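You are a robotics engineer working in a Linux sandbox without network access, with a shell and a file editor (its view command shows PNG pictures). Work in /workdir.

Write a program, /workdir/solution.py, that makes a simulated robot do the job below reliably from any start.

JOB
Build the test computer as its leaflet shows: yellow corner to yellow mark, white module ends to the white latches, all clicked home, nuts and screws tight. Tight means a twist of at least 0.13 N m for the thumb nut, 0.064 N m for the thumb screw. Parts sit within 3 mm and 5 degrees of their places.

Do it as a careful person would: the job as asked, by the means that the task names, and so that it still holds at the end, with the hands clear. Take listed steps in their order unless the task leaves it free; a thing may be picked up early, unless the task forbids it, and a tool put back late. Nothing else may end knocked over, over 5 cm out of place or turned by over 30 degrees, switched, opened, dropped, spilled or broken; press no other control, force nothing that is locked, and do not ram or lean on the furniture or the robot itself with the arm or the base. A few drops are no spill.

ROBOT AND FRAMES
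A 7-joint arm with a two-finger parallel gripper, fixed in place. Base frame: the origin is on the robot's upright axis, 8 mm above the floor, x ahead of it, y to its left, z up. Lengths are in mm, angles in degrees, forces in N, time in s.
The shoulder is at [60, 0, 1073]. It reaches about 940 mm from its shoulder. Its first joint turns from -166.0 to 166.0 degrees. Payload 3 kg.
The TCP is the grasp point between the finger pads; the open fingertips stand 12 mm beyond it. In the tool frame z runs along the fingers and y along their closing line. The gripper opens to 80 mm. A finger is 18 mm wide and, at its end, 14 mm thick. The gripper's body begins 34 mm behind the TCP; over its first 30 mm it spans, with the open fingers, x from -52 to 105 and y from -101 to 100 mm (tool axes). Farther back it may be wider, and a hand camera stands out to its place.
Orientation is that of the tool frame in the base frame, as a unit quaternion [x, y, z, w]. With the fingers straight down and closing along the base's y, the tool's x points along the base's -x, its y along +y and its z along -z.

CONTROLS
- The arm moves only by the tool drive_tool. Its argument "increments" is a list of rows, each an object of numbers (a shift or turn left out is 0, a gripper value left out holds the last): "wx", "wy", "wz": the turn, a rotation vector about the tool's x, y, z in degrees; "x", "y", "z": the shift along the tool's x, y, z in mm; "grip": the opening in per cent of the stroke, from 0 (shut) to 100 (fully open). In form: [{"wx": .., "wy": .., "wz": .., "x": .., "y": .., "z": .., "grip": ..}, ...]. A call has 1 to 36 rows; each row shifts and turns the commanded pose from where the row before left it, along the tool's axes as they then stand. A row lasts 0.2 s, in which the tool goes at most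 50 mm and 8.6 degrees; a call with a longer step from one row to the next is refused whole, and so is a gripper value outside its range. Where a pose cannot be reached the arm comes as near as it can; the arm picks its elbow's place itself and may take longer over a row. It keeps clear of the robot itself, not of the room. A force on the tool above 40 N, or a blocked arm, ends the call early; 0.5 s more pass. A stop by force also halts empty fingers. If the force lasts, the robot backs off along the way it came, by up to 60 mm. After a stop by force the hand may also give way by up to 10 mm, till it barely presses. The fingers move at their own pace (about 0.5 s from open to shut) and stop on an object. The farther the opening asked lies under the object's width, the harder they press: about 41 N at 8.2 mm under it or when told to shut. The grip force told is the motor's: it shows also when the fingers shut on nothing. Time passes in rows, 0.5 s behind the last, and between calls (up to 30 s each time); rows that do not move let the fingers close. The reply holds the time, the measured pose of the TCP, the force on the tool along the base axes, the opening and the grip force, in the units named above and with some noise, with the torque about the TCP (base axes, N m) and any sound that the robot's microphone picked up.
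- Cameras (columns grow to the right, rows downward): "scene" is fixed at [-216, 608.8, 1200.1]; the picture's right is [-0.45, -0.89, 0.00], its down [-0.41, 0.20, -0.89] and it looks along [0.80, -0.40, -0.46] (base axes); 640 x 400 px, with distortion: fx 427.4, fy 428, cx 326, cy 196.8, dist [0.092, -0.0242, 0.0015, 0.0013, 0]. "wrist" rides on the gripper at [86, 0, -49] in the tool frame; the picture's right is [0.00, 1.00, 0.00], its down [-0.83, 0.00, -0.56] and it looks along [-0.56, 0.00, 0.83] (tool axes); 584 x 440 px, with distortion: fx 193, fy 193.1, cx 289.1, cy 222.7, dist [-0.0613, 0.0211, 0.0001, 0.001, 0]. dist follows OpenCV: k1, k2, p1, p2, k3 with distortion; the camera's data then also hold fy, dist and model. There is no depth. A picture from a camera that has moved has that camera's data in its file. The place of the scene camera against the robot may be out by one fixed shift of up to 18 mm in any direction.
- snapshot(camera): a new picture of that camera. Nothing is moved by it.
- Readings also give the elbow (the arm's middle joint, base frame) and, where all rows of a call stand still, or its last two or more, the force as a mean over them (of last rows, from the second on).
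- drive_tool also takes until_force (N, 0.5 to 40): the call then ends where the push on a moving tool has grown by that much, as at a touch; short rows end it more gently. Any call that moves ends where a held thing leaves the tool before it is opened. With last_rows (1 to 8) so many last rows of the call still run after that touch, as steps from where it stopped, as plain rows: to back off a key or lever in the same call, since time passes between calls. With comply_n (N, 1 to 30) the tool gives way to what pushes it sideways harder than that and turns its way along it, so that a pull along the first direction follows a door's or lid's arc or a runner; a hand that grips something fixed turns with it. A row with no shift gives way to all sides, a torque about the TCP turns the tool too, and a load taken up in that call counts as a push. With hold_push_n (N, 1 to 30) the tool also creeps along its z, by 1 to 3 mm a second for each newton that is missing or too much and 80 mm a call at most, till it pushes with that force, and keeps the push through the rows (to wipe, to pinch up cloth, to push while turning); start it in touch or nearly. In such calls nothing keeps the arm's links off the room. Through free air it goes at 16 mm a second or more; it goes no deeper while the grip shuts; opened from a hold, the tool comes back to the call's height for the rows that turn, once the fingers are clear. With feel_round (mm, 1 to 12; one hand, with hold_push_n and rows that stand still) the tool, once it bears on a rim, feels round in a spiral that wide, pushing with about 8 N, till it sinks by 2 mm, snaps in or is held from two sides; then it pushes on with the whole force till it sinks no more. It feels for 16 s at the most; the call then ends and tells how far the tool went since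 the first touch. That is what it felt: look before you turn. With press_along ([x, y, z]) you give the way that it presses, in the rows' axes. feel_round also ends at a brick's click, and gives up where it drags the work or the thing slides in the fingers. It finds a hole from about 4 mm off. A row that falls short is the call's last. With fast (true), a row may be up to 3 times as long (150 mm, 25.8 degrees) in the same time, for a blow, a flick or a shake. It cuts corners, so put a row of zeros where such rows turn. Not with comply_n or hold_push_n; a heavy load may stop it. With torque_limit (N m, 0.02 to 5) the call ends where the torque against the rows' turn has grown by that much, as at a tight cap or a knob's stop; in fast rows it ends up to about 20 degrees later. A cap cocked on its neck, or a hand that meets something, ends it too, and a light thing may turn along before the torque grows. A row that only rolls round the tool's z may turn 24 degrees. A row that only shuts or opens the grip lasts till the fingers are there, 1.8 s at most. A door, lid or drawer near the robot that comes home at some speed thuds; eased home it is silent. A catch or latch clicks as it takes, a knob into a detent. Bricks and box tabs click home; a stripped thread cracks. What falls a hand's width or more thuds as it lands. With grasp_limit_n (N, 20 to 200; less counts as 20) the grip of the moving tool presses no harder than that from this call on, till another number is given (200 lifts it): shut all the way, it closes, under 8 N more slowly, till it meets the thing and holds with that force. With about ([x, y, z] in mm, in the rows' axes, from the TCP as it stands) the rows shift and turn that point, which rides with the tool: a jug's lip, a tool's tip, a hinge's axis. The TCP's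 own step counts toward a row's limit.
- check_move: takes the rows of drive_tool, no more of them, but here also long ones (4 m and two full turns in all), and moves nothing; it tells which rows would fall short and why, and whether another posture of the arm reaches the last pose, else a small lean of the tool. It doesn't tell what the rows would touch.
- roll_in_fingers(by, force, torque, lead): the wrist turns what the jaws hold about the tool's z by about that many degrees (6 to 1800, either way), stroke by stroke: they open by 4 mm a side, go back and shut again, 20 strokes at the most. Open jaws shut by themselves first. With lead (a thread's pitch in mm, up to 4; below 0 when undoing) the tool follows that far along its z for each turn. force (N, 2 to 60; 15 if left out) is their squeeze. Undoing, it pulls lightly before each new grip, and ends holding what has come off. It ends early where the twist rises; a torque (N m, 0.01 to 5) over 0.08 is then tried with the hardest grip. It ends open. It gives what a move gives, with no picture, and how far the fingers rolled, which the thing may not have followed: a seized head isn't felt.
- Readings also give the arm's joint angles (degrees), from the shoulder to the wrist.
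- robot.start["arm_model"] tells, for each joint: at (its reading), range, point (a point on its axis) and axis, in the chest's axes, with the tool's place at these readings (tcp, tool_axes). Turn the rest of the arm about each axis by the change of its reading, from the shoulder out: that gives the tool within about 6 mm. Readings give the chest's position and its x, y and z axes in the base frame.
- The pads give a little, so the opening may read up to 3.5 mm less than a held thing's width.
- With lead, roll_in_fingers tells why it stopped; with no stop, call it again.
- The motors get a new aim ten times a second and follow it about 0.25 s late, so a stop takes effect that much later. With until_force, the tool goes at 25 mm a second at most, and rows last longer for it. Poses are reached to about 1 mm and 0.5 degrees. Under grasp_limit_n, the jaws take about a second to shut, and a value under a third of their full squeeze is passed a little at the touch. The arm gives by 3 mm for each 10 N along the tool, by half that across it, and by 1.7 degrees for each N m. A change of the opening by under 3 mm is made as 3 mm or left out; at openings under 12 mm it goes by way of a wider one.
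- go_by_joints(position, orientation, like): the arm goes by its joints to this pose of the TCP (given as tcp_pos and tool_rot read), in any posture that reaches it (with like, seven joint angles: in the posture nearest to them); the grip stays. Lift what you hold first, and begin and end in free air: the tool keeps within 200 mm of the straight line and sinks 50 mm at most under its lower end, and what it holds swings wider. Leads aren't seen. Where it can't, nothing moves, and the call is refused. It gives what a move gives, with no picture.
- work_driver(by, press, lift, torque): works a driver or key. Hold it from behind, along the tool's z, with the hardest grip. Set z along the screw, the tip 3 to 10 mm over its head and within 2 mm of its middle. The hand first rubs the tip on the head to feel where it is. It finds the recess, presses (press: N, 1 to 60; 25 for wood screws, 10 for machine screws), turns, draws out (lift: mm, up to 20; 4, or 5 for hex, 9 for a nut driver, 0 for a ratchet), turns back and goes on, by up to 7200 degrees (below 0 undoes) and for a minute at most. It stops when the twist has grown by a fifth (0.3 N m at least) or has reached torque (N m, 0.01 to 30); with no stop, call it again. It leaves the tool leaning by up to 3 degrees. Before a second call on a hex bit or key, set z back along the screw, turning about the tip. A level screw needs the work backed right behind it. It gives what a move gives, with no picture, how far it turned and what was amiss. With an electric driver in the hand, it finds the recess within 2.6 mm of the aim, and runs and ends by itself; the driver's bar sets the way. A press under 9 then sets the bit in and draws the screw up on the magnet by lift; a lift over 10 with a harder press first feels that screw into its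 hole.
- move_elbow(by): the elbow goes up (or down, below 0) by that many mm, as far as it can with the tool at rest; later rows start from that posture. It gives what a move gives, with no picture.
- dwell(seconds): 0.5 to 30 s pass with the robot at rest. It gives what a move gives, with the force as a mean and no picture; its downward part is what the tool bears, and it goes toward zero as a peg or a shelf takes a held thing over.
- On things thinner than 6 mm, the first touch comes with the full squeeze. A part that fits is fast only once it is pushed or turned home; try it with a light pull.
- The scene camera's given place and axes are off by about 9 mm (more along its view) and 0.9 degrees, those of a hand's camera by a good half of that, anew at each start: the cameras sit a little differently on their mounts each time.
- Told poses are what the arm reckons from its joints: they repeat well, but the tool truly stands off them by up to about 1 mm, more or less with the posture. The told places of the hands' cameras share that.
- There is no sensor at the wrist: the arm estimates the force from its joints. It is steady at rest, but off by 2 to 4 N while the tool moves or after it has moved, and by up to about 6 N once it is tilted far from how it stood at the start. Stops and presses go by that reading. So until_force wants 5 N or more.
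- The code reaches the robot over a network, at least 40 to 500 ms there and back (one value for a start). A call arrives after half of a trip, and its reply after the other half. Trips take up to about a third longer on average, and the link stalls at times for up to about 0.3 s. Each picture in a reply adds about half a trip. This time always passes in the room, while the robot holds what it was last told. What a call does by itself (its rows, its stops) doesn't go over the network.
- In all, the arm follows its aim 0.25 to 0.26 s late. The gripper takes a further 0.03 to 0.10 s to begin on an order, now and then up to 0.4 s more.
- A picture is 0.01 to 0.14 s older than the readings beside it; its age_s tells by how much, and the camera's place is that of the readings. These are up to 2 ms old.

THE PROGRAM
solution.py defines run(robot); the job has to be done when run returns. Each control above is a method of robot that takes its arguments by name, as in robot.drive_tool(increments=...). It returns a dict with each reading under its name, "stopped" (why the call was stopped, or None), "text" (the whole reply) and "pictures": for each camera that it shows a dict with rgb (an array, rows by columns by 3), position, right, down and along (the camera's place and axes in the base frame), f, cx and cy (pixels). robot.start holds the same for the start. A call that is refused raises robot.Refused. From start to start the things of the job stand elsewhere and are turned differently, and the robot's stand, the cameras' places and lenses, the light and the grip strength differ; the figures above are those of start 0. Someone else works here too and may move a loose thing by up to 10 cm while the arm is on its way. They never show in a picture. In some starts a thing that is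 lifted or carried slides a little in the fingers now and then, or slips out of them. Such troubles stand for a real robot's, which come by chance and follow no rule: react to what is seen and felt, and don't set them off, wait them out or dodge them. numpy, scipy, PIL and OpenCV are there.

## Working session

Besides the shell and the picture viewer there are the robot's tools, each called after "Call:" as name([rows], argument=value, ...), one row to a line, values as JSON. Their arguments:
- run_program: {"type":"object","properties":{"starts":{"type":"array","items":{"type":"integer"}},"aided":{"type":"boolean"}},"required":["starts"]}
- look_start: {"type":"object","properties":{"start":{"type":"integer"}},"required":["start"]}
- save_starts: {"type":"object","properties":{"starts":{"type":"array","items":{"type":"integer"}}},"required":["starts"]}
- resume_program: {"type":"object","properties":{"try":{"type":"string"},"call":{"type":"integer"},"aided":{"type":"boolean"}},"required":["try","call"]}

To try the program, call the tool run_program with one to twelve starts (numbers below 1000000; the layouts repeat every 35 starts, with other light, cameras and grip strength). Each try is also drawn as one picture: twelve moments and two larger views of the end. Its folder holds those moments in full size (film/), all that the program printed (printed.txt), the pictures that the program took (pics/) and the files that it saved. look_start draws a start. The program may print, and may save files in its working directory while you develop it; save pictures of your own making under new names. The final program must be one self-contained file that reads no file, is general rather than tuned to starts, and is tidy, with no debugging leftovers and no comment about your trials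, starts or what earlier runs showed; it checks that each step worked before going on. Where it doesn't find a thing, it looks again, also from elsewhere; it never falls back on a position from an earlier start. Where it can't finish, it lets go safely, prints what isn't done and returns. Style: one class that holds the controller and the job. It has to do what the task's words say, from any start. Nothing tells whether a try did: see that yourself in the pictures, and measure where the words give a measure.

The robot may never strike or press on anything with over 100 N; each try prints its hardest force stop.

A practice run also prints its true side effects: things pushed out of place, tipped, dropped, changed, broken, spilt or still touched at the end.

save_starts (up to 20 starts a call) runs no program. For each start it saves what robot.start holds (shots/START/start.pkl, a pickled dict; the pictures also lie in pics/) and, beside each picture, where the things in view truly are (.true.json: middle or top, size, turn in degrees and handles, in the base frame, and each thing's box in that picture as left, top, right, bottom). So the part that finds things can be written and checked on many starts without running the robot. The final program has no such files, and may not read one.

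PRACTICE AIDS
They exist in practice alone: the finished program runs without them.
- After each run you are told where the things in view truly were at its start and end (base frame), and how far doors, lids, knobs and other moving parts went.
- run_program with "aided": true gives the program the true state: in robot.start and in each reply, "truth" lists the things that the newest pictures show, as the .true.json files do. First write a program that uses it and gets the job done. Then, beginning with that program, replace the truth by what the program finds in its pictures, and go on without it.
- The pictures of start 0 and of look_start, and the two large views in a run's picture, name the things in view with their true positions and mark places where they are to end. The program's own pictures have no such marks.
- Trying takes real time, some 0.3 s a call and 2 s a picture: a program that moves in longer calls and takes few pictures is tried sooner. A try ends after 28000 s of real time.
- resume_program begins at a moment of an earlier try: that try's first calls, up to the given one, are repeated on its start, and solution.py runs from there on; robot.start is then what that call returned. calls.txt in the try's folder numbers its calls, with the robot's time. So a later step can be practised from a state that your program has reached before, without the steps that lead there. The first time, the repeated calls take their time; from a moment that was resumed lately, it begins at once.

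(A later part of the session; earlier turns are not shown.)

```bash
cd /workdir; cat src/c_models.py src/d_finding.py src/d_grips.py
```

```text
from b_vision import *  # DEV
# ---------------------------------------------------------------- the kit

# The board's frame: origin in the middle of its top face, y toward the screw rail, z up.
BENCH = -21.6
SOCKET = (55.0, -5.0, 4.0)
SINK_SEAT = (55.0, -5.0, 8.4)
FAN_SEAT = (55.0, -5.0, 44.4)
STUDS = [(55.0, -57.0), (55.0, 47.0)]
STUD_TOP = 28.7
MODULE_SLOTS = [(x, -5.0, 3.0) for x in (-7.0, 117.0, -29.0, 139.0)]
CARD_SLOTS = {"sound card": (-138.0, 45.0, 3.0), "network card": (-98.0, 45.0, 3.0),
              "graphics card": (-58.0, 45.0, 3.0)}
SCREW_HOLES = [(x, 135.0) for x in (-138.0, -98.0, -58.0)]
RACK_SLOTS = {"sound card": (-45.0, 0.0, 6.0), "network card": (0.0, 0.0, 6.0), "graphics card": (45.0, 0.0, 6.0)}
RAIL_TOP = 70.5
PORT = (55.0, -100.0, 3.0)


def corners(middle, inner, leg, z):
    """Four black angles round a rectangle with the half widths inner."""
    solids = []
    for signs in itertools.product((-1, 1), repeat=2):
        near, far, end = (np.array(middle[:2]) + np.multiply(signs, np.add(inner, k)) for k in (0, 2.4, -leg))
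        solids += [block((near[0], far[0]), (end[1], far[1]), z, "black"),
                   block((end[0], far[0]), (near[1], far[1]), z, "black")]
    return solids


def board_shape():
    solids = [block(329.8, (-131.8, 149.7), (BENCH, -10.7), "black"), block(305, 244, (-1.6, 0), "teal"),
              block(about(SOCKET[0], 44.1), about(SOCKET[1], 44.1), (0, 0.4), "white"),
              block(about(SOCKET[0], 30), about(SOCKET[1], 30), (2.8, 3.2), "yellow"),
              block(about(PORT[0], 16.2), about(PORT[1], 8.6), (0, 14.1), "metal"),
              block((88, 140), (-116.1, -105.8), (0, 11.4), "white"), rod(-62, -62, 20, (0, 3.2), "metal"),
              block((-128.7, -87.8), (-92, -52), (0, 8.6), "metal"), block((5, 102), (79, 86), (0, 8), "any", False),
              block((-160, -36), (126.1, 143.9), (58.5, RAIL_TOP), "black")]
    solids += corners(SOCKET, (19.3, 19.3), 7, (0.4, 5.5))
    solids += [block(about(x, 8), (126.1, 143.9), (-10.7, 58.5), "black") for x in (-156, -40)]
    solids += [rod(x, y, 4.2, (RAIL_TOP, RAIL_TOP + 0.05), "any") for x, y in SCREW_HOLES]
    solids += [block(x, (98, 122), (0, top), "metal") for x, top in (
        ((0, 16), 27.3), ((22, 40), 29.3), ((48, 78), 12.4), ((86, 102), 27.3), ((110, 140), 15.4))]
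    for name, (x, y, _) in CARD_SLOTS.items():
        solids.append(block(about(x, 8.8), about(y, 94.8), (0, 9.9), "red" if name == "graphics card" else "white"))
    for x, y, _ in MODULE_SLOTS:
        solids += [block(about(x, 8.4), about(y, 143.6), (0, 9.7), "black"),
                   block(about(x, 7), (-81.9, -76.8), (0, 12.8), "white")]
    for x, y in STUDS:
        solids += [rod(x, y, 9, (0, 11.1), "metal"), rod(x, y, 4.8, (11.1, STUD_TOP), "metal")]
    return make_shape(solids, 4)


def card_shape(paint, end, top, *extras):
    """Origin in the middle of the gold edge, y toward the bracket, z up."""
    return make_shape([block(1.6, (end, 77), (7, top), paint), block(1.7, 84, (0, 7), "yellow"),
                       block(17.8, (77, 78.5), (9, 69), "metal"), block(17.8, (78.5, 98.3), (67.5, 69), "metal"),
                       rod(0, 89.8, 6, (69, 69.05), "any"), block((-7.8, -0.8), (60.6, 77), (21.5, 39), "metal"), *extras])


def sink_shape():
    solids = [block(78, 56, (5.5, 36), "fins"), block(21.5, 124, (4, 6.4), "fins"),
              block(36, 36, (0, 5.5), "metal", False)]
    solids += [rod(0, y, 6, (6.4, 6.45), "black") for y in (-52, 52)]
    return make_shape(solids + corners((0, 0), (30.4, 25.4), 7, (36, 41)))


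SHAPES = {
    "board": board_shape(),
    "processor": make_shape([block(37.5, 37.5, (0, 1.1), "green"), block(32.5, 32.5, (1.1, 4.2), "white")] + [
        block((-18.8, -18.8 + side), (-18.8, -8.8 - side), (1.3, 4.4), "yellow", False) for side in (2, 5, 8)], 2),
    "heat sink": sink_shape(),
    "thumb nut": make_shape([rod(0, 0, 11.8, (0, 16.2), "metal"), rod(0, 0, 17.7, (16.2, 30), "yellow")], 1.5),
    "cooler fan": make_shape([block(60, 50, (0, 15.3), "black"), rod(0, 0, 44, (15.3, 15.6), "copper")]),
    "memory module": make_shape([block(6, (-52.5, 66.3), (7, 38), "blue"), block(6, (-66.3, -52.5), (7, 15), "blue"),
                                 block(6.3, (-66.4, -52.5), (15, 38), "white"), block(1.4, 133, (0, 7), "any", False)]),
    "sound card": card_shape("yellow", -58, 59),
    "network card": card_shape("green", -48, 52.9),
    "graphics card": card_shape("red", -70, 63, block((-12.8, -0.8), (-61.5, 51.6), (14.3, 56.8), "red")),
    "thumb screw": make_shape([rod(0, 0, 3.2, (0, 7.3), "nickel"), rod(0, 0, 6.4, (7.3, 13.2), "nickel"),
                               rod(0, 0, 13.8, (13.2, 25), "nickel")], 1.2),
    "boot stick": make_shape([block(17.1, 8.2, (12, 44.4), "orange"), block(12, 4.5, (0, 12), "metal")], 2),
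    "processor stand": make_shape([block(44, 44, (0, 3.3), "pink"), block(22, 22, (3.3, 13), "pink")]),
    "stick stand": make_shape([block(40, 30, (0, 14), "pink")]),
    "module tray": make_shape([block(104, 145, (0, 12.8), "pink")], 4),
    "card rack": make_shape([block(135.2, 96.2, (0, 12.8), "pink"), block((33, 40.6), 80, (12.8, 19), "pink")] + [
        block(about(x, 2.7), 85.6, (12.8, 12.85), "any") for x, _, _ in RACK_SLOTS.values()], 4),
    "screw stand": make_shape([block(107.5, 29.8, (0, 10.8), "pink")] + [
        rod(x, 0, 3.8, (10.8, 10.85), "any") for x in (-38, 0, 38)]),
    "label feeder": make_shape([block(119, (-49.5, 59), (0, 73.2), "black"), block(90, (-83.3, -8), (74.8, 75.4), "white")], 6),
    "leaflet": make_shape([block(420, (0, 1.4), (0, 297), "white"), block(410, (1.4, 90), (5, 290), "any", False)], 10),
    "bench": make_shape([block((x, x + 200), (0, 700), (-0.5, 0), "any") for x in range(-600, 600, 200)], 8),
    "backdrop": make_shape([block(1800, (0, 100), (0, 300), "any", False)], 25),
    "flanks": make_shape([block((side * 490, side * 1100), (0, 100), (0, 300), "any", False) for side in (-1, 1)], 25),
    "other work": make_shape([block(x, y, (0, top), "any", False) for x, y, top in (
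        ((492, 540), (92, 175), 20), ((525, 540), (-170, -95), 32), ((540, 1100), (-195, 400), 45),
        ((-570, -1100), (-195, 400), 55))], 25),
    "pedestal": make_shape([block((-330, 110), 510, (-600, -320), "any", False),
                            rod(0, 0, 250, (-330, 80), "any", False), rod(-260, 190, 110, (-330, 600), "any", False)], 25),
    "joint": make_shape([rod(0, 0, 150, 130, "any", False)], 60),
}
BACKDROP = shift(0, 250, BENCH) @ turn(X, -26.8)
FRONT_EDGE = shift(0, -195, BENCH)
CRUISE = 115.0


# ---------------------------------------------------------------- the robot's build

def hand_shape(opening, cache={}):
    """Fingers, body, camera and wrist as boxes in the tool frame."""
    half = round(opening) / 2
    if half not in cache:
        solids = [block(width, (side * (half + inner), side * (half + outer)), z, "any", False)
                  for side in (-1, 1) for width, inner, outer, z in (
                      (18, 0, 14.5, (4, 12)), (18.5, 0, 16.5, (-1, 4)), (19, 0, 18.5, (-6, -1)),
                      (20, 3, 22, (-15, -6)), (21, 3, 26.5, (-34, -15)))]
        solids += [block(x, y, z, "any", False) for x, y, z in (
            (40, 202, (-52, -34)), (52, 204, (-75, -52)), (64, 208, (-126, -75)), ((-53, -20), 36, (-86, -42)),
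            ((20, 80), 12, (-92, -56)), ((70, 106), 28, (-72, -34)), ((-85, -10), (-85, -10), (-150, -103)))]
        cache[half] = make_shape(solids + [rod(0, 0, 96, (-262, -100), "any", False)], 60)
    return cache[half]


UPPER_ARM, FOREARM, ELBOW_OFFSET, WRIST_OFFSET, HAND_LENGTH = 316.0, 384.0, 82.5, 88.0, 207.0


def postures(tool, shoulder, limits):
    """The arm's postures for a tool pose, over a range of angles of its last joint."""
    last = np.radians(np.tile(np.arange(limits[6, 0] + 2, limits[6, 1], 3.0), 2))[:, None]
    branch = np.repeat([[1], [-1]], len(last) // 2, axis=0)
    x, y, z = tool[:3, :3].T
    outward, axis6 = np.sin(last) * y - np.cos(last) * x, np.sin(last) * x + np.cos(last) * y
    wrist = tool[:3, 3] - shoulder - HAND_LENGTH * z - WRIST_OFFSET * outward
    a, b = 2 * (UPPER_ARM * FOREARM - ELBOW_OFFSET ** 2), 2 * ELBOW_OFFSET * (UPPER_ARM + FOREARM)
    stretch = (norm(wrist) ** 2 - UPPER_ARM ** 2 - FOREARM ** 2 - 2 * ELBOW_OFFSET ** 2) / np.hypot(a, b)
    bend = (np.arctan2(b, a) + np.arccos(np.clip(stretch, -1, 1)))[:, None]
    along = UPPER_ARM * np.cos(bend) + ELBOW_OFFSET * np.sin(bend) + FOREARM
    across = ELBOW_OFFSET * (np.cos(bend) - 1) - UPPER_ARM * np.sin(bend)
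    flat = wrist - axis6 * np.sum(wrist * axis6, 1, keepdims=True)
    cosine = along / norm(flat)[:, None]
    axis5 = cosine * unit(flat) + branch * np.sqrt(np.maximum(1 - cosine ** 2, 0)) * np.cross(axis6, unit(flat))
    inward = (wrist - along * axis5) / across
    axis4, axis3 = np.cross(axis5, inward), np.cos(bend) * axis5 - np.sin(bend) * inward

    def angle(first, second, axis):
        return np.arctan2(np.sum(np.cross(first, second) * axis, 1), np.sum(first * second, 1))

    axis2 = unit(np.cross(Z, axis3))
    axis2 *= np.where(np.sum(axis2 * axis4, 1) < 0, -1, 1)[:, None]
    joints = np.degrees(np.column_stack([
        np.arctan2(-axis2[:, 0], axis2[:, 1]), angle(Z, axis3, axis2), angle(axis2, axis4, axis3), bend,
        angle(axis4, axis6, axis5), (angle(axis5, z, axis6) + 1.5) % (2 * np.pi) - 1.5, last]))
    slack = np.minimum(joints - limits[:, 0], limits[:, 1] - joints).min(1)
    real = (np.abs(stretch) < 1) & (np.abs(cosine[:, 0]) < 1) & (slack > 0)
    swivel = np.degrees(angle(unit(np.cross(Z, wrist)), axis4, unit(wrist)))
    elbow = UPPER_ARM * axis3 + ELBOW_OFFSET * np.cross(axis4, axis3)
    return Record(joints=joints[real], slack=slack[real], swivel=swivel[real],
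                  wrist=wrist[real] + shoulder, elbow=elbow[real] + shoulder)


DOWNWARD = pose(np.diag([-1.0, 1.0, -1.0]))


def from_polar(shoulder, values):
    """The tool pose for bearing, radius, height, sideward and inward lean, and roll."""
    bearing, radius, height, sideward, inward, roll = values
    return (shift(*shoulder[:2]) @ turn(Z, bearing) @ nudge([radius, 0, height, *np.radians([sideward, inward, 0])])
            @ DOWNWARD @ turn(Z, roll))


def to_polar(shoulder, tool, joints):
    """The reverse of from_polar, with the roll counted as the wrist's joints count it."""
    place = tool[:3, 3] - shoulder
    z = turn(Z, -heading(place))[:3, :3] @ tool[:3, 2]
    lean = unit(np.cross(z, Z)) * np.degrees(np.arccos(np.clip(-z[2], -1, 1)))
    roll = joints[6] + joints[4] * np.cos(np.radians(joints[5]))
    values = np.array([heading(place), norm(place[:2]), tool[2, 3], lean[0], lean[1], roll])
    values[5] += heading((inverse(from_polar(shoulder, values)) @ tool)[:, 0])
    return values


def subdivide(poses, stride, swing=7.8):
    """Evenly spaced poses from the first of the given ones through the others."""
    steps = []
    for start, end in zip(poses, poses[1:]):
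        count = max(1, int(np.ceil(max(np.divide(apart(start, end), (stride, swing))))))
        steps += [between(start, end, (k + 1) / count) for k in range(count)]
    return steps
# ---------------------------------------------------------------- finding things

def joined(members):
    """One shape from kinds and their offsets."""
    return make_shape([Record(**{**vars(solid), "low": solid.low + offset, "high": solid.high + offset})
                       for kind, offset in members for solid in SHAPES[kind].solids], 3)


GROUPS = {"modules in their tray": [("module tray", (0, 0, 0))] + [("memory module", (x, 0, 6)) for x in (-39, -13, 13, 39)],
          "processor on its stand": [("processor stand", (0, 0, 0)), ("processor", (0, 0, 13))],
          "stick in its stand": [("stick stand", (0, 0, 0)), ("boot stick", (0, 0, 5))]}
SHAPES.update({name: joined(members) for name, members in GROUPS.items()})


def resting(kind, *tilts):
    """The poses in which a thing with these tilts touches a level at zero, under its middle."""
    frames = [tilt @ shift(*-SHAPES[kind].middle) for tilt in tilts or [np.eye(4)]]
    return [shift(z=-carry(frame, outline(SHAPES[kind]))[:, 2].min()) @ frame for frame in frames]


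def traits(kind, paint, radius, usual, *tilts):
    """How a thing is found: as a spot of a paint and radius, in a resting pose, with about the usual merit."""
    return kind, Record(paint=paint, radius=radius, usual=usual, rests=resting(kind, *tilts))


UPRIGHT, ON_HEAD, FLAT = np.eye(4), turn(X, 180), (turn(Y, 90), turn(Y, -90))
CARD_TILTS = (UPRIGHT, *FLAT, turn(Y, 55), turn(Y, -55))
TRAITS = dict([
    traits("label feeder", "black", 35, 0.2), traits("modules in their tray", "blue", 35, 0.1),
    traits("stick in its stand", "orange", 6, 0.18), traits("cooler fan", "copper", 14, 0.3),
    traits("screw stand", "pink", 14, 0.45), traits("card rack", "pink", 35, 0.25),
    traits("graphics card", "red", 20, 0.16, *CARD_TILTS), traits("sound card", "yellow", 20, 0.19, *CARD_TILTS),
    traits("network card", "green", 18, 0.11, *CARD_TILTS), traits("processor on its stand", "any", 16, 0.08),
    traits("heat sink", "fins", 22, 0.13), traits("thumb nut", "yellow", 6, 0.18, FLAT[0], UPRIGHT, ON_HEAD),
    traits("thumb screw", "nickel", 6, 0.17, FLAT[0]), traits("processor", "any", 16, 0.1),
    traits("memory module", "blue", 16, 0.11, UPRIGHT, *FLAT),
    traits("boot stick", "orange", 7, 0.18, turn(X, 90), turn(Y, 90), ON_HEAD)])
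STOCK = ["label feeder", "modules in their tray", "stick in its stand", "cooler fan", "screw stand", "graphics card",
         "card rack", "sound card", "network card", "processor on its stand", "heat sink"] + 2 * ["thumb nut"] + 3 * ["thumb screw"]
NESTED = [{"card rack", kind} for kind in CARD_SLOTS] + [
    {"module tray", "memory module"}, {"stick stand", "boot stick"}, {"screw stand", "thumb screw"}]
STANDS = ["card rack", "module tray", "screw stand", "stick stand", "processor stand"]
LEVEL = (1e-3, 1e-3)


def sharpness(view, points):
    """How well a view shows these places on the bench: best from near and from straight above."""
    toward = view.eye[:3, 3] - points
    return (toward[..., 2] / norm(toward)) ** 3 * (200 / norm(toward)) ** 2


def best_views(views, kind, place, screens):
    count = 5 if kind in CARD_SLOTS else 3
    ring = place + np.array([Z / 2, X, -X, Y, -Y]) * (TRAITS[kind].radius + 6)
    worth = [sharpness(view, place) * np.mean(in_sight(view, ring, screens)) ** 2 for view in views]
    return [views[k] for k in np.argsort(worth)[::-1][:count] if worth[k] > 0.08 * max(worth)]


def spots(views, kind, grid, screens):
    """Places of a level grid (3 mm wide) where the views show a thing's paint and none of the screens."""
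    trait = TRAITS[kind]
    points = grid.reshape(-1, 3) + Z * carry(trait.rests[0], SHAPES[kind].middle)[2] * 1.3
    weights, values = np.zeros((2, len(views), len(points)), np.float32)
    for view, weight, value in zip(views, weights, values):
        sharp = sharpness(view, points)
        index = np.flatnonzero(sharp > 0.03)
        pixels = project(view, points[index])
        weight[index] = sharp[index] ** (0.3 if kind in CARD_SLOTS else 1) * (free_range(view, pixels) > 500)
        value[index] = showing(colours(view, pixels), trait.paint)
    hot = np.sum(weights * values, 0) > 0.1 * np.sum(weights, 0)
    for view, weight in zip(views, weights):
        index = np.flatnonzero(hot & (weight > 0))
        weight[index] *= in_sight(view, points[index], screens, 3.0, 0.5)
    votes = (hot * np.sum(weights * values, 0) / (np.sum(weights, 0) + 0.08)).reshape(grid.shape[:2])
    votes, around = (cv2.GaussianBlur(votes, (0, 0), trait.radius / share) for share in (4.5, 1.5))
    votes -= around * (trait.paint in ("nickel", "any"))
    peaks = np.flatnonzero((votes == ndimage.maximum_filter(votes, 2 * (trait.radius // 3) + 5)) & (votes > 0.08))
    return points[peaks[np.argsort(-votes.ravel()[peaks])]]


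def surroundings(views, shape, frame, paint, screens):
    """The share of a band round a shape's outline that shows a paint; on other things it counts half."""
    values = []
    for view in views:
        middle = carry(frame, shape.middle)
        facing = pose(axes_from(middle - view.eye[:3, 3], view.eye[:3, 0]), middle)
        points = carry(frame, outline(shape))
        ways = carry(facing, [(np.cos(angle), np.sin(angle), 0) for angle in np.arange(24) * np.pi / 12]) - middle
        corners = points[np.argmax(points @ ways.T, axis=0)] + 9 * ways
        band = np.vstack([corners + share * (np.roll(corners, 1, axis=0) - corners) for share in (0, 0.25, 0.5, 0.75)])
        band = band[free_range(view, project(view, band)) > 500]
        bare = in_sight(view, band, screens, 3.0, -90.0)
        values.append(showing(colours(view, project(view, band)), paint) * np.where(bare, 1, 0.5))
    return np.sum(np.concatenate(values)) / (sum(map(len, values)) + 10)


def telling_views(views, shape, frame, screens):
    """The views that show most of a shape, the best first."""
    worth = []
    for view in views:
        toward = view.eye[:3, 3] - carry(frame, shape.middle)
        worth.append(exposed(view, shape, frame[None], screens)[1].sum() * toward[2] / norm(toward) ** 3)
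    return [views[k] for k in np.argsort(worth)[::-1] if worth[k] > 0.12 * max(max(worth), 1e-9)]


def judge(views, kind, frame, doubt, screens, reaches=(5, 3, 2, 1.5)):
    """Fits a thing from a guessed pose; a merit of about 1 tells that its edges and paints then agree."""
    shape, trait = SHAPES[kind], TRAITS[kind]
    views = telling_views(views, shape, frame, screens)[:7]
    if not views:
        return Record(frame=frame, merit=0.0)
    frame, score = fit_shape(views[:4], shape, frame, doubt, reaches=reaches, screens=screens)
    share = agreement(views, shape, frame[None], screens)[1][0]
    spill = surroundings(views[:3], shape, frame, trait.paint, screens)
    return Record(frame=frame, merit=score * ((0.5 + share / 2) * (1 - spill)) ** 2 / trait.usual)


def leeway(kind, askew=False):
    """How far a resting thing may be from a guessed pose."""
    size = SHAPES[kind].size.max()
    if kind in CARD_SLOTS or (kind == "memory module" and askew):
        return spread((8, 8, 3), (6, 6, 8))
    return spread(size / 10, 8) if askew else spread((size / 14, size / 14, 0.4), (*LEVEL, 8))


def twins(kind, frame):
    """Poses in which a thing looks much the same."""
    flips, middle = [], SHAPES[kind].middle
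    if kind in CARD_SLOTS:
        flips, middle = [turn(axis, 180) for axis in (X, Y, Z)], (SHAPES[kind].low[0] + SHAPES[kind].high[0]) / 2
    elif "processor" in kind:
        flips = [turn(Z, angle) for angle in (90, 180, 270)]
    elif kind in ("heat sink", "cooler fan"):
        flips = [turn(Z, 90)] + [shift(*5 * way) for way in (X, -X, Y, -Y)]
    elif "module" in kind:
        flips = [turn(Z, 180)]
    return [frame @ shift(*middle) @ flip @ shift(*-middle) for flip in flips]


def identify(views, kind, place, level, doubt, screens):
    """The best pose for a thing that rests on a level near a place."""
    size, span = SHAPES[kind].size.max(), TRAITS[kind].radius // 17
    offsets = list(itertools.product(np.arange(-span, span + 1) * 21, repeat=2))
    found, chosen = [], best_views(views, kind, place, screens)
    for rest in TRAITS[kind].rests:
        turned = [turn(Z, yaw) @ rest for yaw in range(0, 360, 15)]
        guesses = [shift(place[0] + x, place[1] + y, level + 5 * (doubt[2] > 1)) @ each
                   for each in turned for x, y in offsets]
        found += search_shape(chosen, SHAPES[kind], guesses, doubt, keep=7 if size < 30 else 3)
    found = [judge(views, kind, each.frame, doubt, screens) for each in sorted(found, key=lambda each: -each.share)[:7 if size < 30 else 5]]
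    best = max(found, key=lambda each: each.merit)
    if best.merit > 0.15:
        found += [judge(views, kind, frame, doubt, screens, (8, 5, 3, 2, 1.5))
                  for frame in [best.frame] + twins(kind, best.frame)]
    return max(found, key=lambda each: each.merit)
# ---------------------------------------------------------------- grips

TIP, FINGER_WIDTH, HOVER, SLACK = 12.0, 18.0, 38.0, 3.4
FIT, MOVE = "fit", "move"
AROUND = [turn(Z, yaw)[:3, 0] for yaw in range(0, 180, 30)]
LEANS = (0, -15, 15, -30, 30, -45, 45)


def pinches(use, point, closing, along, width, beyond, leans=(0,), spare=14.0, cost=0.0):
    """Grips on a point of a thing, from both sides, whose fingertips end a little beyond that point.

    Each lean turns the tool about the closing line. use tells whether the part can be fitted so, or only moved.
    """
    grips = []
    for lean, roll in itertools.product(leans, (0, 180)):
        slope, side = np.tan(np.radians(abs(lean))), np.copysign(1, lean)
        chord = min(beyond * (slope + 1 / (slope + 1e-9)), FINGER_WIDTH * np.hypot(1, slope))
        tool = (pose(axes_from(along, np.cross(closing, along)), point)
                @ shift(side * (beyond * slope - chord / 2), 0, beyond) @ turn(Y, lean)
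                @ shift(side * FINGER_WIDTH / 2, 0, -TIP) @ turn(Z, roll))
        grips.append(Record(use=use, tool=tool, width=width, opening=min(width + spare, 80.0), cost=cost))
    return grips


def card_grips(kind):
    """A card is fitted by its faces; lying, it is moved by its edges, its tab or its bracket."""
    top = SHAPES[kind].high[0, 2]
    middle, width, upper = (-5.95, 13.5, 56.8) if kind == "graphics card" else (0.0, 1.6, top)
    grips = [grip for depth, spare, cost in ((8, 12, 0), (5.5, 12, 25), (5.5, 6, 40))
             for grip in pinches(FIT, (middle, 0, upper - depth), X, -Z, width, depth, (0, -15, 15), spare, cost)]
    for grip in grips:
        grip.cost += 40 * (grip.tool[1, 0] > 0) + 200 * abs(grip.tool[1, 2])
    for along in (X, -X):
        for y, (beyond, spare, cost) in itertools.product((20, 32, 0, 54, -20), ((7, 14, 0), (3.2, 14, 15), (2.2, 7, 50))):
            foot = 7.0 * (y > 42)
            grips += pinches(MOVE, (0, y, (foot + top) / 2), Z, along, top - foot, beyond, LEANS[:5], spare,
                             cost + abs(y - 20))
        grips += pinches(MOVE, (0, -36, top / 2), Z, along, top, 1.7, LEANS, 8, 160)
        grips += pinches(MOVE, (0, 90, 68.25), Z, along, 1.5, 5, LEANS, 10, 70)
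        grips += pinches(MOVE, (-6 * along[0], 77.75, 53), Y, along, 1.5, 4, LEANS[:5], 8, 110)
    return grips


def sink_grips():
    """Far out, the heat sink is taken with the hand askew."""
    grips = pinches(FIT, (0, 0, 27), Y, -Z, 56, 8, spare=10)
    for (x, z), skew in itertools.product(((0, 26), (-15, 28), (15, 28), (-29, 30), (29, 30)), (0, -7, 7, -13, 13)):
        for grip in pinches(MOVE, (x, 0, z), Y, -Z, 56, 36 - z, LEANS, 16, 3 * abs(x) + 8 * abs(skew)):
            grip.tool = grip.tool @ turn(X, skew)
            grips.append(grip)
    return grips + [grip for y in (-44, 44) for grip in pinches(MOVE, (0, y, 5.2), X, -Z, 21.5, 4.2, LEANS, cost=150)]


def module_grips():
    grips = [grip for lean in LEANS[:5]
             for grip in pinches(FIT, (0, 0, 34), X, -Z, 6, 3.8 + abs(lean) / 6, (lean,), 6, 3 * abs(lean))]
    return grips + [grip for along, y in itertools.product((X, -X), (0, -25, 25, -50, 50))
                    for grip in pinches(MOVE, (0, y, 19), Z, along, 38, 2.3, LEANS[:5], cost=abs(y))]


def stick_grips():
    grips = pinches(FIT, (0, 0, 36), Y, -Z, 8.4, 8, spare=10) + pinches(FIT, (0, 0, 36), X, -Z, 17.3, 8, cost=20)
    for side, (closing, along, width, beyond) in itertools.product((-1, 1), ((X, Y, 17.3, 3.4), (Y, X, 8.4, 7.3))):
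        grips += pinches(FIT, (0, 0, 33), closing, side * along, width, beyond, (-49, 49), cost=20)
        grips += pinches(MOVE, (0, 0, 28), closing, side * along, width, beyond, LEANS)
    return grips


def knob_grips(kind, head, middle):
    """Grips on a thumb nut or screw: from above, aslant so that it can be set upright, and any that move it."""
    length, beyond = SHAPES[kind].size[2], head / 2 - 1.2
    grips = [grip for closing in AROUND for grip in pinches(FIT, (0, 0, middle), closing, -Z, head, length - middle - 1.5)]
    grips += pinches(FIT, (0, 0, middle), Y, X, head, beyond, (49, 44))
    for angle, (spare, cost) in itertools.product((0, -20, 20, -35, 35, -55, 55, -72, 72, 90), ((14, 0), (6, 60))):
        closing, centre = turn(X, angle)[:3, 1], Z * (middle if abs(angle) < 45 else length / 2)
        points = outline(SHAPES[kind]) - centre
        span = points[np.abs(points @ np.cross(closing, X)) < FINGER_WIDTH / 2] @ closing
        grips += pinches(MOVE, centre + closing * (span.max() + span.min()) / 2, closing, X, np.ptp(span), beyond,
                         (0, -14, 14, -26, 26, -37, 37, -48, 48, -58, 58), spare, cost + {0: 0, 90: 20}.get(angle, 70))
    for grip in [grip for grip in grips if grip.use == MOVE and 0.6 < grip.tool[0, 2] < 0.85 and grip.opening > grip.width + 10]:
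        short = shift(*-5.5 * unit(grip.tool[:3, 2] * (0, 1, 1))) @ grip.tool
        grips.append(Record(**{**vars(grip), "tool": short, "cost": grip.cost + 150}))
    return grips


GRIPS = {
    "processor": [grip for closing in (X, Y) for beyond, cost in ((2.2, 0), (1.2, 30))
                  for grip in pinches(FIT, (0, 0, 1.5), closing, -Z, 37.5, beyond, spare=9, cost=cost)],
    "heat sink": sink_grips(),
    "cooler fan": [grip for closing, width in ((X, 60), (Y, 50)) for use, leans in ((FIT, (0,)), (MOVE, LEANS[1:]))
                   for grip in pinches(use, (0, 0, 9), closing, -Z, width, 6, leans, 10)],
    "memory module": module_grips(),
    "boot stick": stick_grips(),
    "thumb nut": knob_grips("thumb nut", 17.7, 23),
    "thumb screw": knob_grips("thumb screw", 13.5, 19.2),
    **{kind: card_grips(kind) for kind in CARD_SLOTS},
}
GRIPS = {kind: [grip for grip in sorted(grips, key=lambda grip: grip.cost)
                if gap(SHAPES[kind], np.eye(4), hand_shape(grip.opening), grip.tool, 1.0) > 0.3]
         for kind, grips in GRIPS.items()}


def lying(kind, tilt):
    """The pose in which a card or module lies on one of its sides."""
    frames = resting(kind, *(tilt @ turn(Z, pitch) for pitch in np.arange(-4, 4.1, 0.2)))
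    return min(frames, key=lambda frame: carry(frame, SHAPES[kind].middle)[2])


RESTS = {kind: [lying(kind, tilt) for tilt in FLAT] if kind in CARD_SLOTS or kind == "memory module" else TRAITS[kind].rests
         for kind in GRIPS}


def settled(kind, frame, level):
    """The nearest pose in which a part rests on a level."""
    rest = max(RESTS[kind], key=lambda rest: rest[2, 2] * frame[2, 2] + (
        np.sqrt(abs((1 - rest[2, 2] ** 2) * (1 - frame[2, 2] ** 2))) if kind in THREADS else rest[2, :2] @ frame[2, :2]))
    axis = 2 if abs(rest[2, 2]) < 0.5 else 0
    middle = carry(frame, SHAPES[kind].middle)
    return shift(*middle[:2], level) @ turn(Z, heading(frame[:, axis]) - heading(rest[:, axis])) @ rest


def overhanging(kind):
    """Poses, from the bench's front edge, in which a card or module lies with just a grip's depth over it."""
    grip = max((grip for grip in GRIPS[kind] if grip.use == FIT), key=lambda grip: grip.tool[2, 3])
    tips = carry(grip.tool, [(side * FINGER_WIDTH / 2, 0, TIP) for side in (-1, 1)])
    frames = []
    for flat, skew in itertools.product(RESTS[kind], (0, -12, 12, -24, 24)):
        frame = turn(Z, skew - 90 - heading(flat[:, 2])) @ flat
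        frame = shift(-carry(frame, tips)[:, 0].mean(), -carry(frame, tips)[:, 1].max() - 3) @ frame
        if frame[1, 1] > -0.01:
            frames.append(frame)
    return frames


# How a part goes in. Heights over its seat: to come in at, at which it meets it and at which it stops. Then how far
# it has to sink to be surely in, how far aside the rim can be felt, how many places to try, the push in N,
# the half length of a slot, and the turn after which it fits again.
ENTRIES = {kind: Record(**dict(zip("high mouth stop sunk rim tries push half symmetry".split(), values))) for kind, values in {
    "processor": (25, 2.0, 0, 1.3, 0, 13, 5, 0, 360), "heat sink": (36, 17, 0, 14, 0, 19, 6, 0, 180),
    "cooler fan": (25, 5, 0, 2.7, 0, 13, 32, 0, 180), "boot stick": (35, 11.2, 0, 1.4, 0, 9, 32, 0, 180),
    "thumb nut": (40, 14.0, 5.0, 6.5, 4, 25, 5, 0, 20), "thumb screw": (40, 7.7, 4.9, 2.2, 6.5, 35, 4, 0, 20),
    "memory module": (45, 7, 0, 0, 0, 0, 32, 66.5, 360),
    **{kind: (75, 7, 0.5, 0, 0, 0, 32, 42, 360) for kind in CARD_SLOTS}}.items()}

# How a thread is done up: the height of the hand over the seat, the jaws' opening, the turn in one go, the turn
# right after setting it on (both nuts are run down before either is tightened, so the heat sink stays level),
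# and the twists in N m that it must and that it should get.
THREADS = {"thumb nut": Record(height=34.8, opening=24, stroke=56, run=2128, twists=(0.145, 0.175)),
           "thumb screw": Record(height=27.5, opening=24, stroke=900, run=3600, twists=(0.085, 0.11))}

# The leaflet's steps, as kinds of parts and their places; within a step the kinds may come in any order.
STEPS = [[("processor", SOCKET)], [("heat sink", SINK_SEAT)], [("thumb nut", (x, y, 15.0)) for x, y in STUDS],
         [("cooler fan", FAN_SEAT)], [("memory module", slot) for slot in MODULE_SLOTS], list(CARD_SLOTS.items()),
         [("thumb screw", (x, y, 64.7)) for x, y in SCREW_HOLES], [("boot stick", PORT)]]
```

```bash
cd /workdir; cat src/e_arm.py src/f_think.py
```

```text
class Builder:
    """The controller of the arm and its camera, and the job that they do."""

    def __init__(self, robot):
        self.robot = robot
        model = robot.start["arm_model"]
        self.shoulder = np.add(robot.start["chest position"], model["point"][0])
        self.limits = np.array(model["range"])
        self.clicked = False
        self.note(robot.start)
        self.lose_aim()
        self.mount = inverse(self.tool) @ make_view(robot.start["pictures"]["wrist"]).told
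        self.mount_error = np.eye(4)
        self.gains = None
        self.covers = {}
        self.scene = None
        self.views = []
        self.board = None
        self.bench = self.tool[2, 3] - 300
        self.edge = None
        self.things = []
        self.held = None
        self.unloaded = np.zeros(3)
        self.setbacks = []
        self.todo = [list(step) for step in STEPS]

    # ------------------------------------------------------------ moving

    def note(self, reply):
        self.reading = reply
        self.tool = pose(Rotation.from_quat(reply["tool_rot"]).as_matrix(), reply["tcp_pos"])
        self.opening = reply["opening"]
        self.clicked |= any(sound in str(reply.get("heard")) for sound in ("snap", "click"))
        return reply

    def lose_aim(self):
        self.aim, self.aim_doubt = self.tool, np.diag(spread(1.0, 0.5) ** 2)

    def rows_for(self, poses, opening=None):
        """The rows that lead through the poses, and the commanded pose at their end; the jaws open late."""
        aim, rows = self.aim, []
        for goal in poses:
            step = step_of(inverse(aim) @ goal)
            step = np.round(np.r_[step[:3], np.degrees(step[3:])], 1)
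            aim = aim @ nudge(np.r_[step[:3], np.radians(step[3:])])
            rows.append(dict(zip(("x", "y", "z", "wx", "wy", "wz"), step.tolist())))
            if opening is not None and (opening < self.opening or len(rows) >= len(poses) // 2):
                rows[-1]["grip"] = float(np.clip(opening / 0.8, 0, 100))
        return rows, aim

    def drive(self, poses, opening=None, **options):
        """Sends one row for each pose and keeps track of the commanded pose."""
        for first in range(0, len(poses), 36):
            rows, aim = self.rows_for(poses[first:first + 36], opening)
            carried = adjoint(inverse(aim) @ self.aim)
            self.note(self.robot.drive_tool(increments=rows, **options))
            self.aim, self.aim_doubt = aim, carried @ self.aim_doubt @ carried.T
            if self.reading["stopped"]:
                self.lose_aim()
                raise RuntimeError(self.reading["stopped"])
            if self.held and self.opening < 0.4 * self.held.width:
                raise RuntimeError(f"the {self.held.kind} slipped")

    def glide(self, *goals, stride=45, opening=None, rest=1, **options):
        """Moves in straight lines through free air; the pose reached tells more about the commanded one."""
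        self.drive(subdivide([self.aim, *goals], stride) + [goals[-1]] * rest, opening, **options)
        distance, angle = apart(self.aim, self.tool)
        if distance > 12 or angle > 3:
            self.lose_aim()
            raise RuntimeError("the arm fell short")
        doubt = self.aim_doubt + np.diag(spread(0.05, 0.01) ** 2)
        gain = doubt @ np.linalg.inv(doubt + np.diag(spread(0.32, 0.2) ** 2))
        self.aim = self.aim @ nudge(gain @ step_of(inverse(self.aim) @ self.tool))
        self.aim_doubt = doubt - gain @ doubt
        if apart(self.aim, self.tool)[0] > 1.2:
            self.lose_aim()

    def settle(self, goal, **options):
        """Moves to a pose nearby, as exactly as the arm can."""
        for _ in range(3):
            self.glide(goal, **options)
            distance, angle = apart(goal, self.tool)
            if distance < 0.8 and angle < 0.5:
                return

    def posture(self, tool):
        """A comfortable posture for a tool pose, or None."""
        found = postures(tool, self.shoulder, self.limits)
        strain = (np.abs(found.swivel) + 6 * np.maximum(12 - found.slack, 0)
                  + np.maximum(np.abs(found.joints[:, 3:5]) - (155, 75), 0) @ (6, 1.5))
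        if len(strain) == 0 or strain.min() > 60:
            return None
        best = np.argmin(strain)
        return Record(joints=found.joints[best], wrist=found.wrist[best], elbow=found.elbow[best], strain=strain[best])

    def room(self, shape, frame, limit, ignore=()):
        """How far a shape is from the things on the bench, up to a limit."""
        for thing in self.things:
            if thing.frame is not None and thing is not self.held and not any(thing is each for each in ignore):
                limit = gap(shape, frame, thing.shape, thing.frame, limit)
        return limit

    def lowest(self, tool, opening):
        return carry(tool, outline(hand_shape(opening)))[:, 2].min()

    def off_bench(self, points):
        """How far the nearest of some points is from the bench, above it or in front of its edge."""
        distances = points[:, 2] - self.bench
        if self.edge is not None:
            distances = np.maximum(distances, (self.edge[:3, 3] - points) @ self.edge[:3, 1])
        return distances.min()

    def clearance(self, tool, opening, limit=20.0, ignore=()):
        """How far the hand is from the bench and what is on it, up to a limit."""
        hand = hand_shape(opening)
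        return self.room(hand, tool, min(limit, self.off_bench(carry(tool, outline(hand)))), ignore)

    def reachable(self, tool):
        found = self.posture(tool)
        if found is None:
            return False
        joints = np.array([found.wrist, found.elbow, (found.wrist + found.elbow) / 2])
        return self.off_bench(joints) > 90 and all(self.room(SHAPES["joint"], shift(*joint), 1.0) > 0 for joint in joints)

    def cruising(self, tool, lift=0.0):
        """A pose, raised till the hand and what it holds are above all that stands on the bench."""
        low = self.lowest(tool, self.opening)
        if self.held:
            low = min(low, carry(tool @ self.held.grip, outline(self.held.shape))[:, 2].min())
        return shift(z=max(0, self.bench + CRUISE + lift - low)) @ tool

    def route(self, goal, lift, inward):
        """A way to a pose that leads up, round the shoulder and down."""
        ends = [to_polar(self.shoulder, self.aim, self.reading["joint angles"]),
                to_polar(self.shoulder, goal, self.posture(goal).joints)]
        shares = np.linspace(0, 1, 41)
        values = ends[0] + shares[:, None] * (ends[1] - ends[0])
        values[:, 1] -= inward * np.minimum(1, 3 * np.sin(np.pi * shares))
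        path = subdivide([self.aim, *(self.cruising(from_polar(self.shoulder, each), lift) for each in values), goal], 7, 1.3)
        kept = [self.aim]
        for tool, following in zip(path, path[1:]):
            if max(np.divide(apart(kept[-1], following), (44, 7.7))) > 1:
                kept.append(tool)
        return kept[1:] + [goal]

    def free(self, tool, opening, limit=18.0):
        room = self.clearance(tool, opening, limit)
        return self.room(self.held.shape, tool @ self.held.grip, room) if self.held else room

    def raise_elbow(self):
        """Turning the tool lets the elbow sag; this puts it back up."""
        found = self.posture(self.aim)
        if found is None or found.elbow[2] - self.reading["elbow"][2] > 15:
            with contextlib.suppress(self.robot.Refused):
                self.note(self.robot.move_elbow(by=300))

    def follow(self, path, opening):
        """Follows a path as far as the arm can, leg by leg; tells whether it got to the end."""
        while path:
            short = self.robot.check_move(increments=self.rows_for(path[:34])[0]).get("would fall short")
            count = int(re.search(r"\d+", short).group()) - 3 if short else 34
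            if short: say("SHORT", len(path), short[:150])  # DEVX
            if count < 3:
                return False
            leg, path = path[:count], path[count:]
            self.glide(*leg, opening=None if path and (opening or 0) > self.opening else opening, rest=2)
            self.raise_elbow()
        return True

    def find_way(self, goal, opening):
        """Tries one free way to a pose after another, the shortest first."""
        for detour in (None, (0, 0), (40, 0), (0, -60), (40, 70), (90, 130), (150, 60), (40, -130)):
            distance, angle = apart(self.aim, goal)
            if detour or (distance < 110 and angle < 40):
                path = self.route(goal, *detour) if detour else subdivide([self.aim, goal], 25)
                narrow = self.opening if opening is None else min(opening, self.opening)
                ends = min(self.free(self.aim, narrow), self.free(goal, narrow))
                if (all(self.free(tool, narrow) > min(ends - 0.3, ends * 0.6) for tool in subdivide([self.aim, *path], 23))
                        and all(map(self.reachable, path[:-1])) and self.follow(path, opening)):
                    return True
        return False

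    def travel(self, goal, opening=None):
        """Goes to a pose anywhere over the bench, if need be by way of a fresh posture."""
        if self.posture(goal) is None or not (
                self.find_way(goal, opening) or (self.go_home() and self.find_way(goal, opening))):
            raise RuntimeError("a pose is out of reach")
        if apart(goal, self.tool)[0] > 1.5:
            self.glide(goal)

    def home(self):
        """A pose high over the bench."""
        bearing = np.clip(heading(self.aim[:3, 3] - self.shoulder), -20, 70)
        return from_polar(self.shoulder, (bearing, 480, self.shoulder[2], 0, 0, -45))

    def go_home(self):
        """Goes home, and there into a comfortable posture."""
        say("GO HOME")  # DEVX
        home = self.home()
        if not self.find_way(home, None):
            return False
        with contextlib.suppress(self.robot.Refused):
            self.note(self.robot.go_by_joints(position=home[:3, 3].tolist(), like=self.posture(home).joints.tolist(),
                                              orientation=Rotation.from_matrix(home[:3, :3]).as_quat().tolist()))
            self.lose_aim()
        return True
    # ------------------------------------------------------------ planning

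    def strain(self, thing, frame, grip, opening):
        """How awkward it is to have a thing in a grip at a pose; infinite if it cannot be done."""
        tool, hand = frame @ grip.tool, hand_shape(opening)
        scrape = max(0.0, 0.3 - self.off_bench(carry(tool, outline(hand))))
        setbacks = sum(np.all(np.less(apart(tool, each), (12, 20))) for each in self.setbacks)
        if scrape > 2 or setbacks > 2:
            return np.inf
        mates = [each for each in self.things if each is thing or (
            grip.use == FIT and thing.kind == "memory module" and (
                each.kind == thing.kind or (each.fitted and each.kind in ("heat sink", "cooler fan"))))]
        room = 10.0
        for back in (0, 15, HOVER):
            room = self.room(hand, tool @ shift(z=-back), room, mates)
            if room < 0.4:
                return np.inf
        if not all(self.reachable(each) for each in (tool, tool @ shift(z=-HOVER), self.cruising(shift(z=60) @ tool))):
            return np.inf
        return (grip.cost + self.posture(tool).strain + 40 * (1 + tool[2, 2]) + 100 / max(room, 1.0) + 40 * scrape
                + 60 * setbacks)

    def best_move(self, thing, grips, goals):
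        """The easiest way to one of the goals in one of the grips; both come with what they cost elsewhere."""
        best = Record(cost=np.inf)
        pairs = sorted(itertools.product(grips, goals), key=lambda pair: pair[0][0] + pair[1][0])
        for (first, grip), (last, goal) in pairs:
            if first + last + 25 >= best.cost:
                break
            cost = first + last + self.strain(thing, goal, grip, grip.width + SLACK)
            if cost < best.cost:
                best = Record(cost=cost, thing=thing, grip=grip, goal=goal, final=False)
        return best

    def picks(self, thing, frame, count, uses=(FIT, MOVE)):
        """The plainest few grips in which a thing can be taken from a pose, with their costs."""
        priced = ((self.strain(thing, frame, grip, grip.opening), grip) for grip in GRIPS[thing.kind] if grip.use in uses)
        return list(itertools.islice((each for each in priced if each[0] < np.inf), count))

    def open_places(self, thing, count):
        """Places on the bench with room all round, well within reach."""
        flat = np.array([(x, y, 0) for x in range(-450, 481, 15) for y in range(30, 400, 15)])
        grid = carry(self.edge, flat)
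        room = np.min([distance_to(other.shape, carry(inverse(other.frame), grid + 5 * Z))
                       for other in self.things if other is not thing and other.frame is not None], axis=0)
        size = thing.shape.size.max()
        worth = (np.minimum(room, 60 + size / 3) + np.minimum(flat[:, 1], 45 + size / 3)
                 - np.abs(norm((grid - self.shoulder)[:, :2]) - 520) / 6)
        for _ in range(count):
            place = grid[np.argmax(worth)]
            worth[norm(grid - place) < 70] = -np.inf
            yield place

    def stopovers(self, thing):
        """Poses in which a thing can be laid down on its way."""
        rests, frames = RESTS[thing.kind][:2], []
        if ENTRIES[thing.kind].half:
            frames = [self.edge @ shift(x) @ frame for frame in overhanging(thing.kind) for x in range(-510, 481, 30)]
        for place, rest, yaw in itertools.product(self.open_places(thing, 8 // len(rests)), rests, range(0, 360, 20)):
            frame = shift(*place) @ turn(Z, yaw) @ rest
            if carry(inverse(self.edge) @ frame, outline(thing.shape))[:, 1].min() > 15:
                frames.append(frame)
        return [frame for frame in frames if self.room(thing.shape, frame, 15.0, [thing]) > 10]

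    def plan(self, thing, seats):
        """The next move of a thing: to one of its seats, else to a stopover that leads there; or None."""
        loose = [other for other in self.things if other.kind in GRIPS and not other.fitted and other is not thing]
        picks = self.picks(thing, thing.frame, 20, [FIT]) + self.picks(thing, thing.frame, 24, [MOVE])
        if not picks or any(gap(thing.shape, seats[0] @ shift(z=height), other.shape, other.frame, 2.0) < 1
                            for other in loose if other.frame is not None for height in (0, 10, 25)):
            return None
        goals, grips = [(0.0, seat) for seat in seats], [grip for grip in GRIPS[thing.kind] if grip.use == FIT]
        move = self.best_move(thing, [pick for pick in picks if pick[1].use == FIT], goals)
        move.final = True
        for _ in range(2):
            if move.cost < np.inf:
                break
            onward = [(self.best_move(thing, [(0.0, grip)], goals).cost, grip) for grip in grips]
            goals = [(self.best_move(thing, onward, [(0.0, frame)]).cost, frame) for frame in self.stopovers(thing)]
            move = self.best_move(thing, picks, goals)
            grips = GRIPS[thing.kind][:60]
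        return move if move.cost < np.inf else None

    def pushing_pose(self, thing, way, length):
        """The best tool pose from which a fingertip can push a thing along the bench, or None."""
        points = carry(thing.frame, outline(thing.shape))
        middle = np.r_[points.mean(0)[:2], max(points[:, 2].min(), self.bench)]
        behind = middle + way * min((points - middle)[np.abs((points - middle) @ np.cross(Z, way)) < 12] @ way)
        best = Record(cost=np.inf)
        for (opening, tilt), lean, yaw in itertools.product(
                ((4, 0), (80, -14), (80, 14), (80, -30), (80, 30)), (0, -15, 15, -35, 35, -50, 50), range(0, 360, 15)):
            cost = abs(tilt) + abs(lean) + 30 * abs(np.sin(np.radians(2 * yaw)))
            if cost + 20 >= best.cost:
                continue
            hand, tool = hand_shape(opening), turn(Z, heading(way) + yaw) @ DOWNWARD @ turn(Y, lean) @ turn(X, tilt)
            corners = carry(tool, outline(hand))
            tips = corners[corners[:, 2] < corners[:, 2].min() + 8]
            tool[:3, 3] = behind - np.r_[tips.mean(0)[:2], tips[:, 2].min() - 0.3]
            tool[:3, 3] -= way * (max((tips - tips.mean(0)) @ way) + 6)
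            tools = [shift(*way * length * share) @ tool for share in (0, 1, 0.5)]
            tools += [shift(z=height) @ each for each in tools[:2] for height in (20, HOVER)]
            if all(self.clearance(each, opening, 4.0, [thing]) > 0 and self.room(hand, each, 4.0, [thing]) > 3
                   and self.reachable(each) for each in tools) and all(
                       gap(hand, shift(z=height) @ tool, thing.shape, thing.frame, 2.0) > 1 for height in (0, 10, 20)):
                best = min(best, Record(cost=cost + self.posture(tool).strain, thing=thing, tool=tool, opening=opening,
                                        push=way * length, grip=None), key=lambda each: each.cost)
        return best if best.cost < np.inf else None

    def plan_shove(self, thing):
        """A push that brings a thing toward a place where it can be gripped well, or None."""
        ways = [turn(Z, yaw)[:3, :3] @ self.edge[:3, 0] for yaw in range(0, 360, 15)]
        ways.sort(key=lambda way: way @ (thing.frame[:3, 3] - self.shoulder))
        needed = self.room(thing.shape, thing.frame, 4.0, [thing]) - 1.5
        if carry(thing.frame, outline(thing.shape))[:, 2].min() > self.bench + 3:
            return None
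        for distance in range(15, 226, 15):
            for way in list(ways):
                frame = shift(*way * distance) @ thing.frame
                if (self.room(thing.shape, frame, 4.0, [thing]) < needed
                        or carry(inverse(self.edge) @ frame, thing.shape.middle)[1] < 25):
                    ways = [each for each in ways if each is not way]
                elif distance % 45 == 0 and len(self.picks(thing, frame, 4)) == 4:
                    shove = self.pushing_pose(thing, way, min(distance + 6, 70))
                    if shove:
                        return shove
                    ways = [each for each in ways if each is not way]
        return None
```

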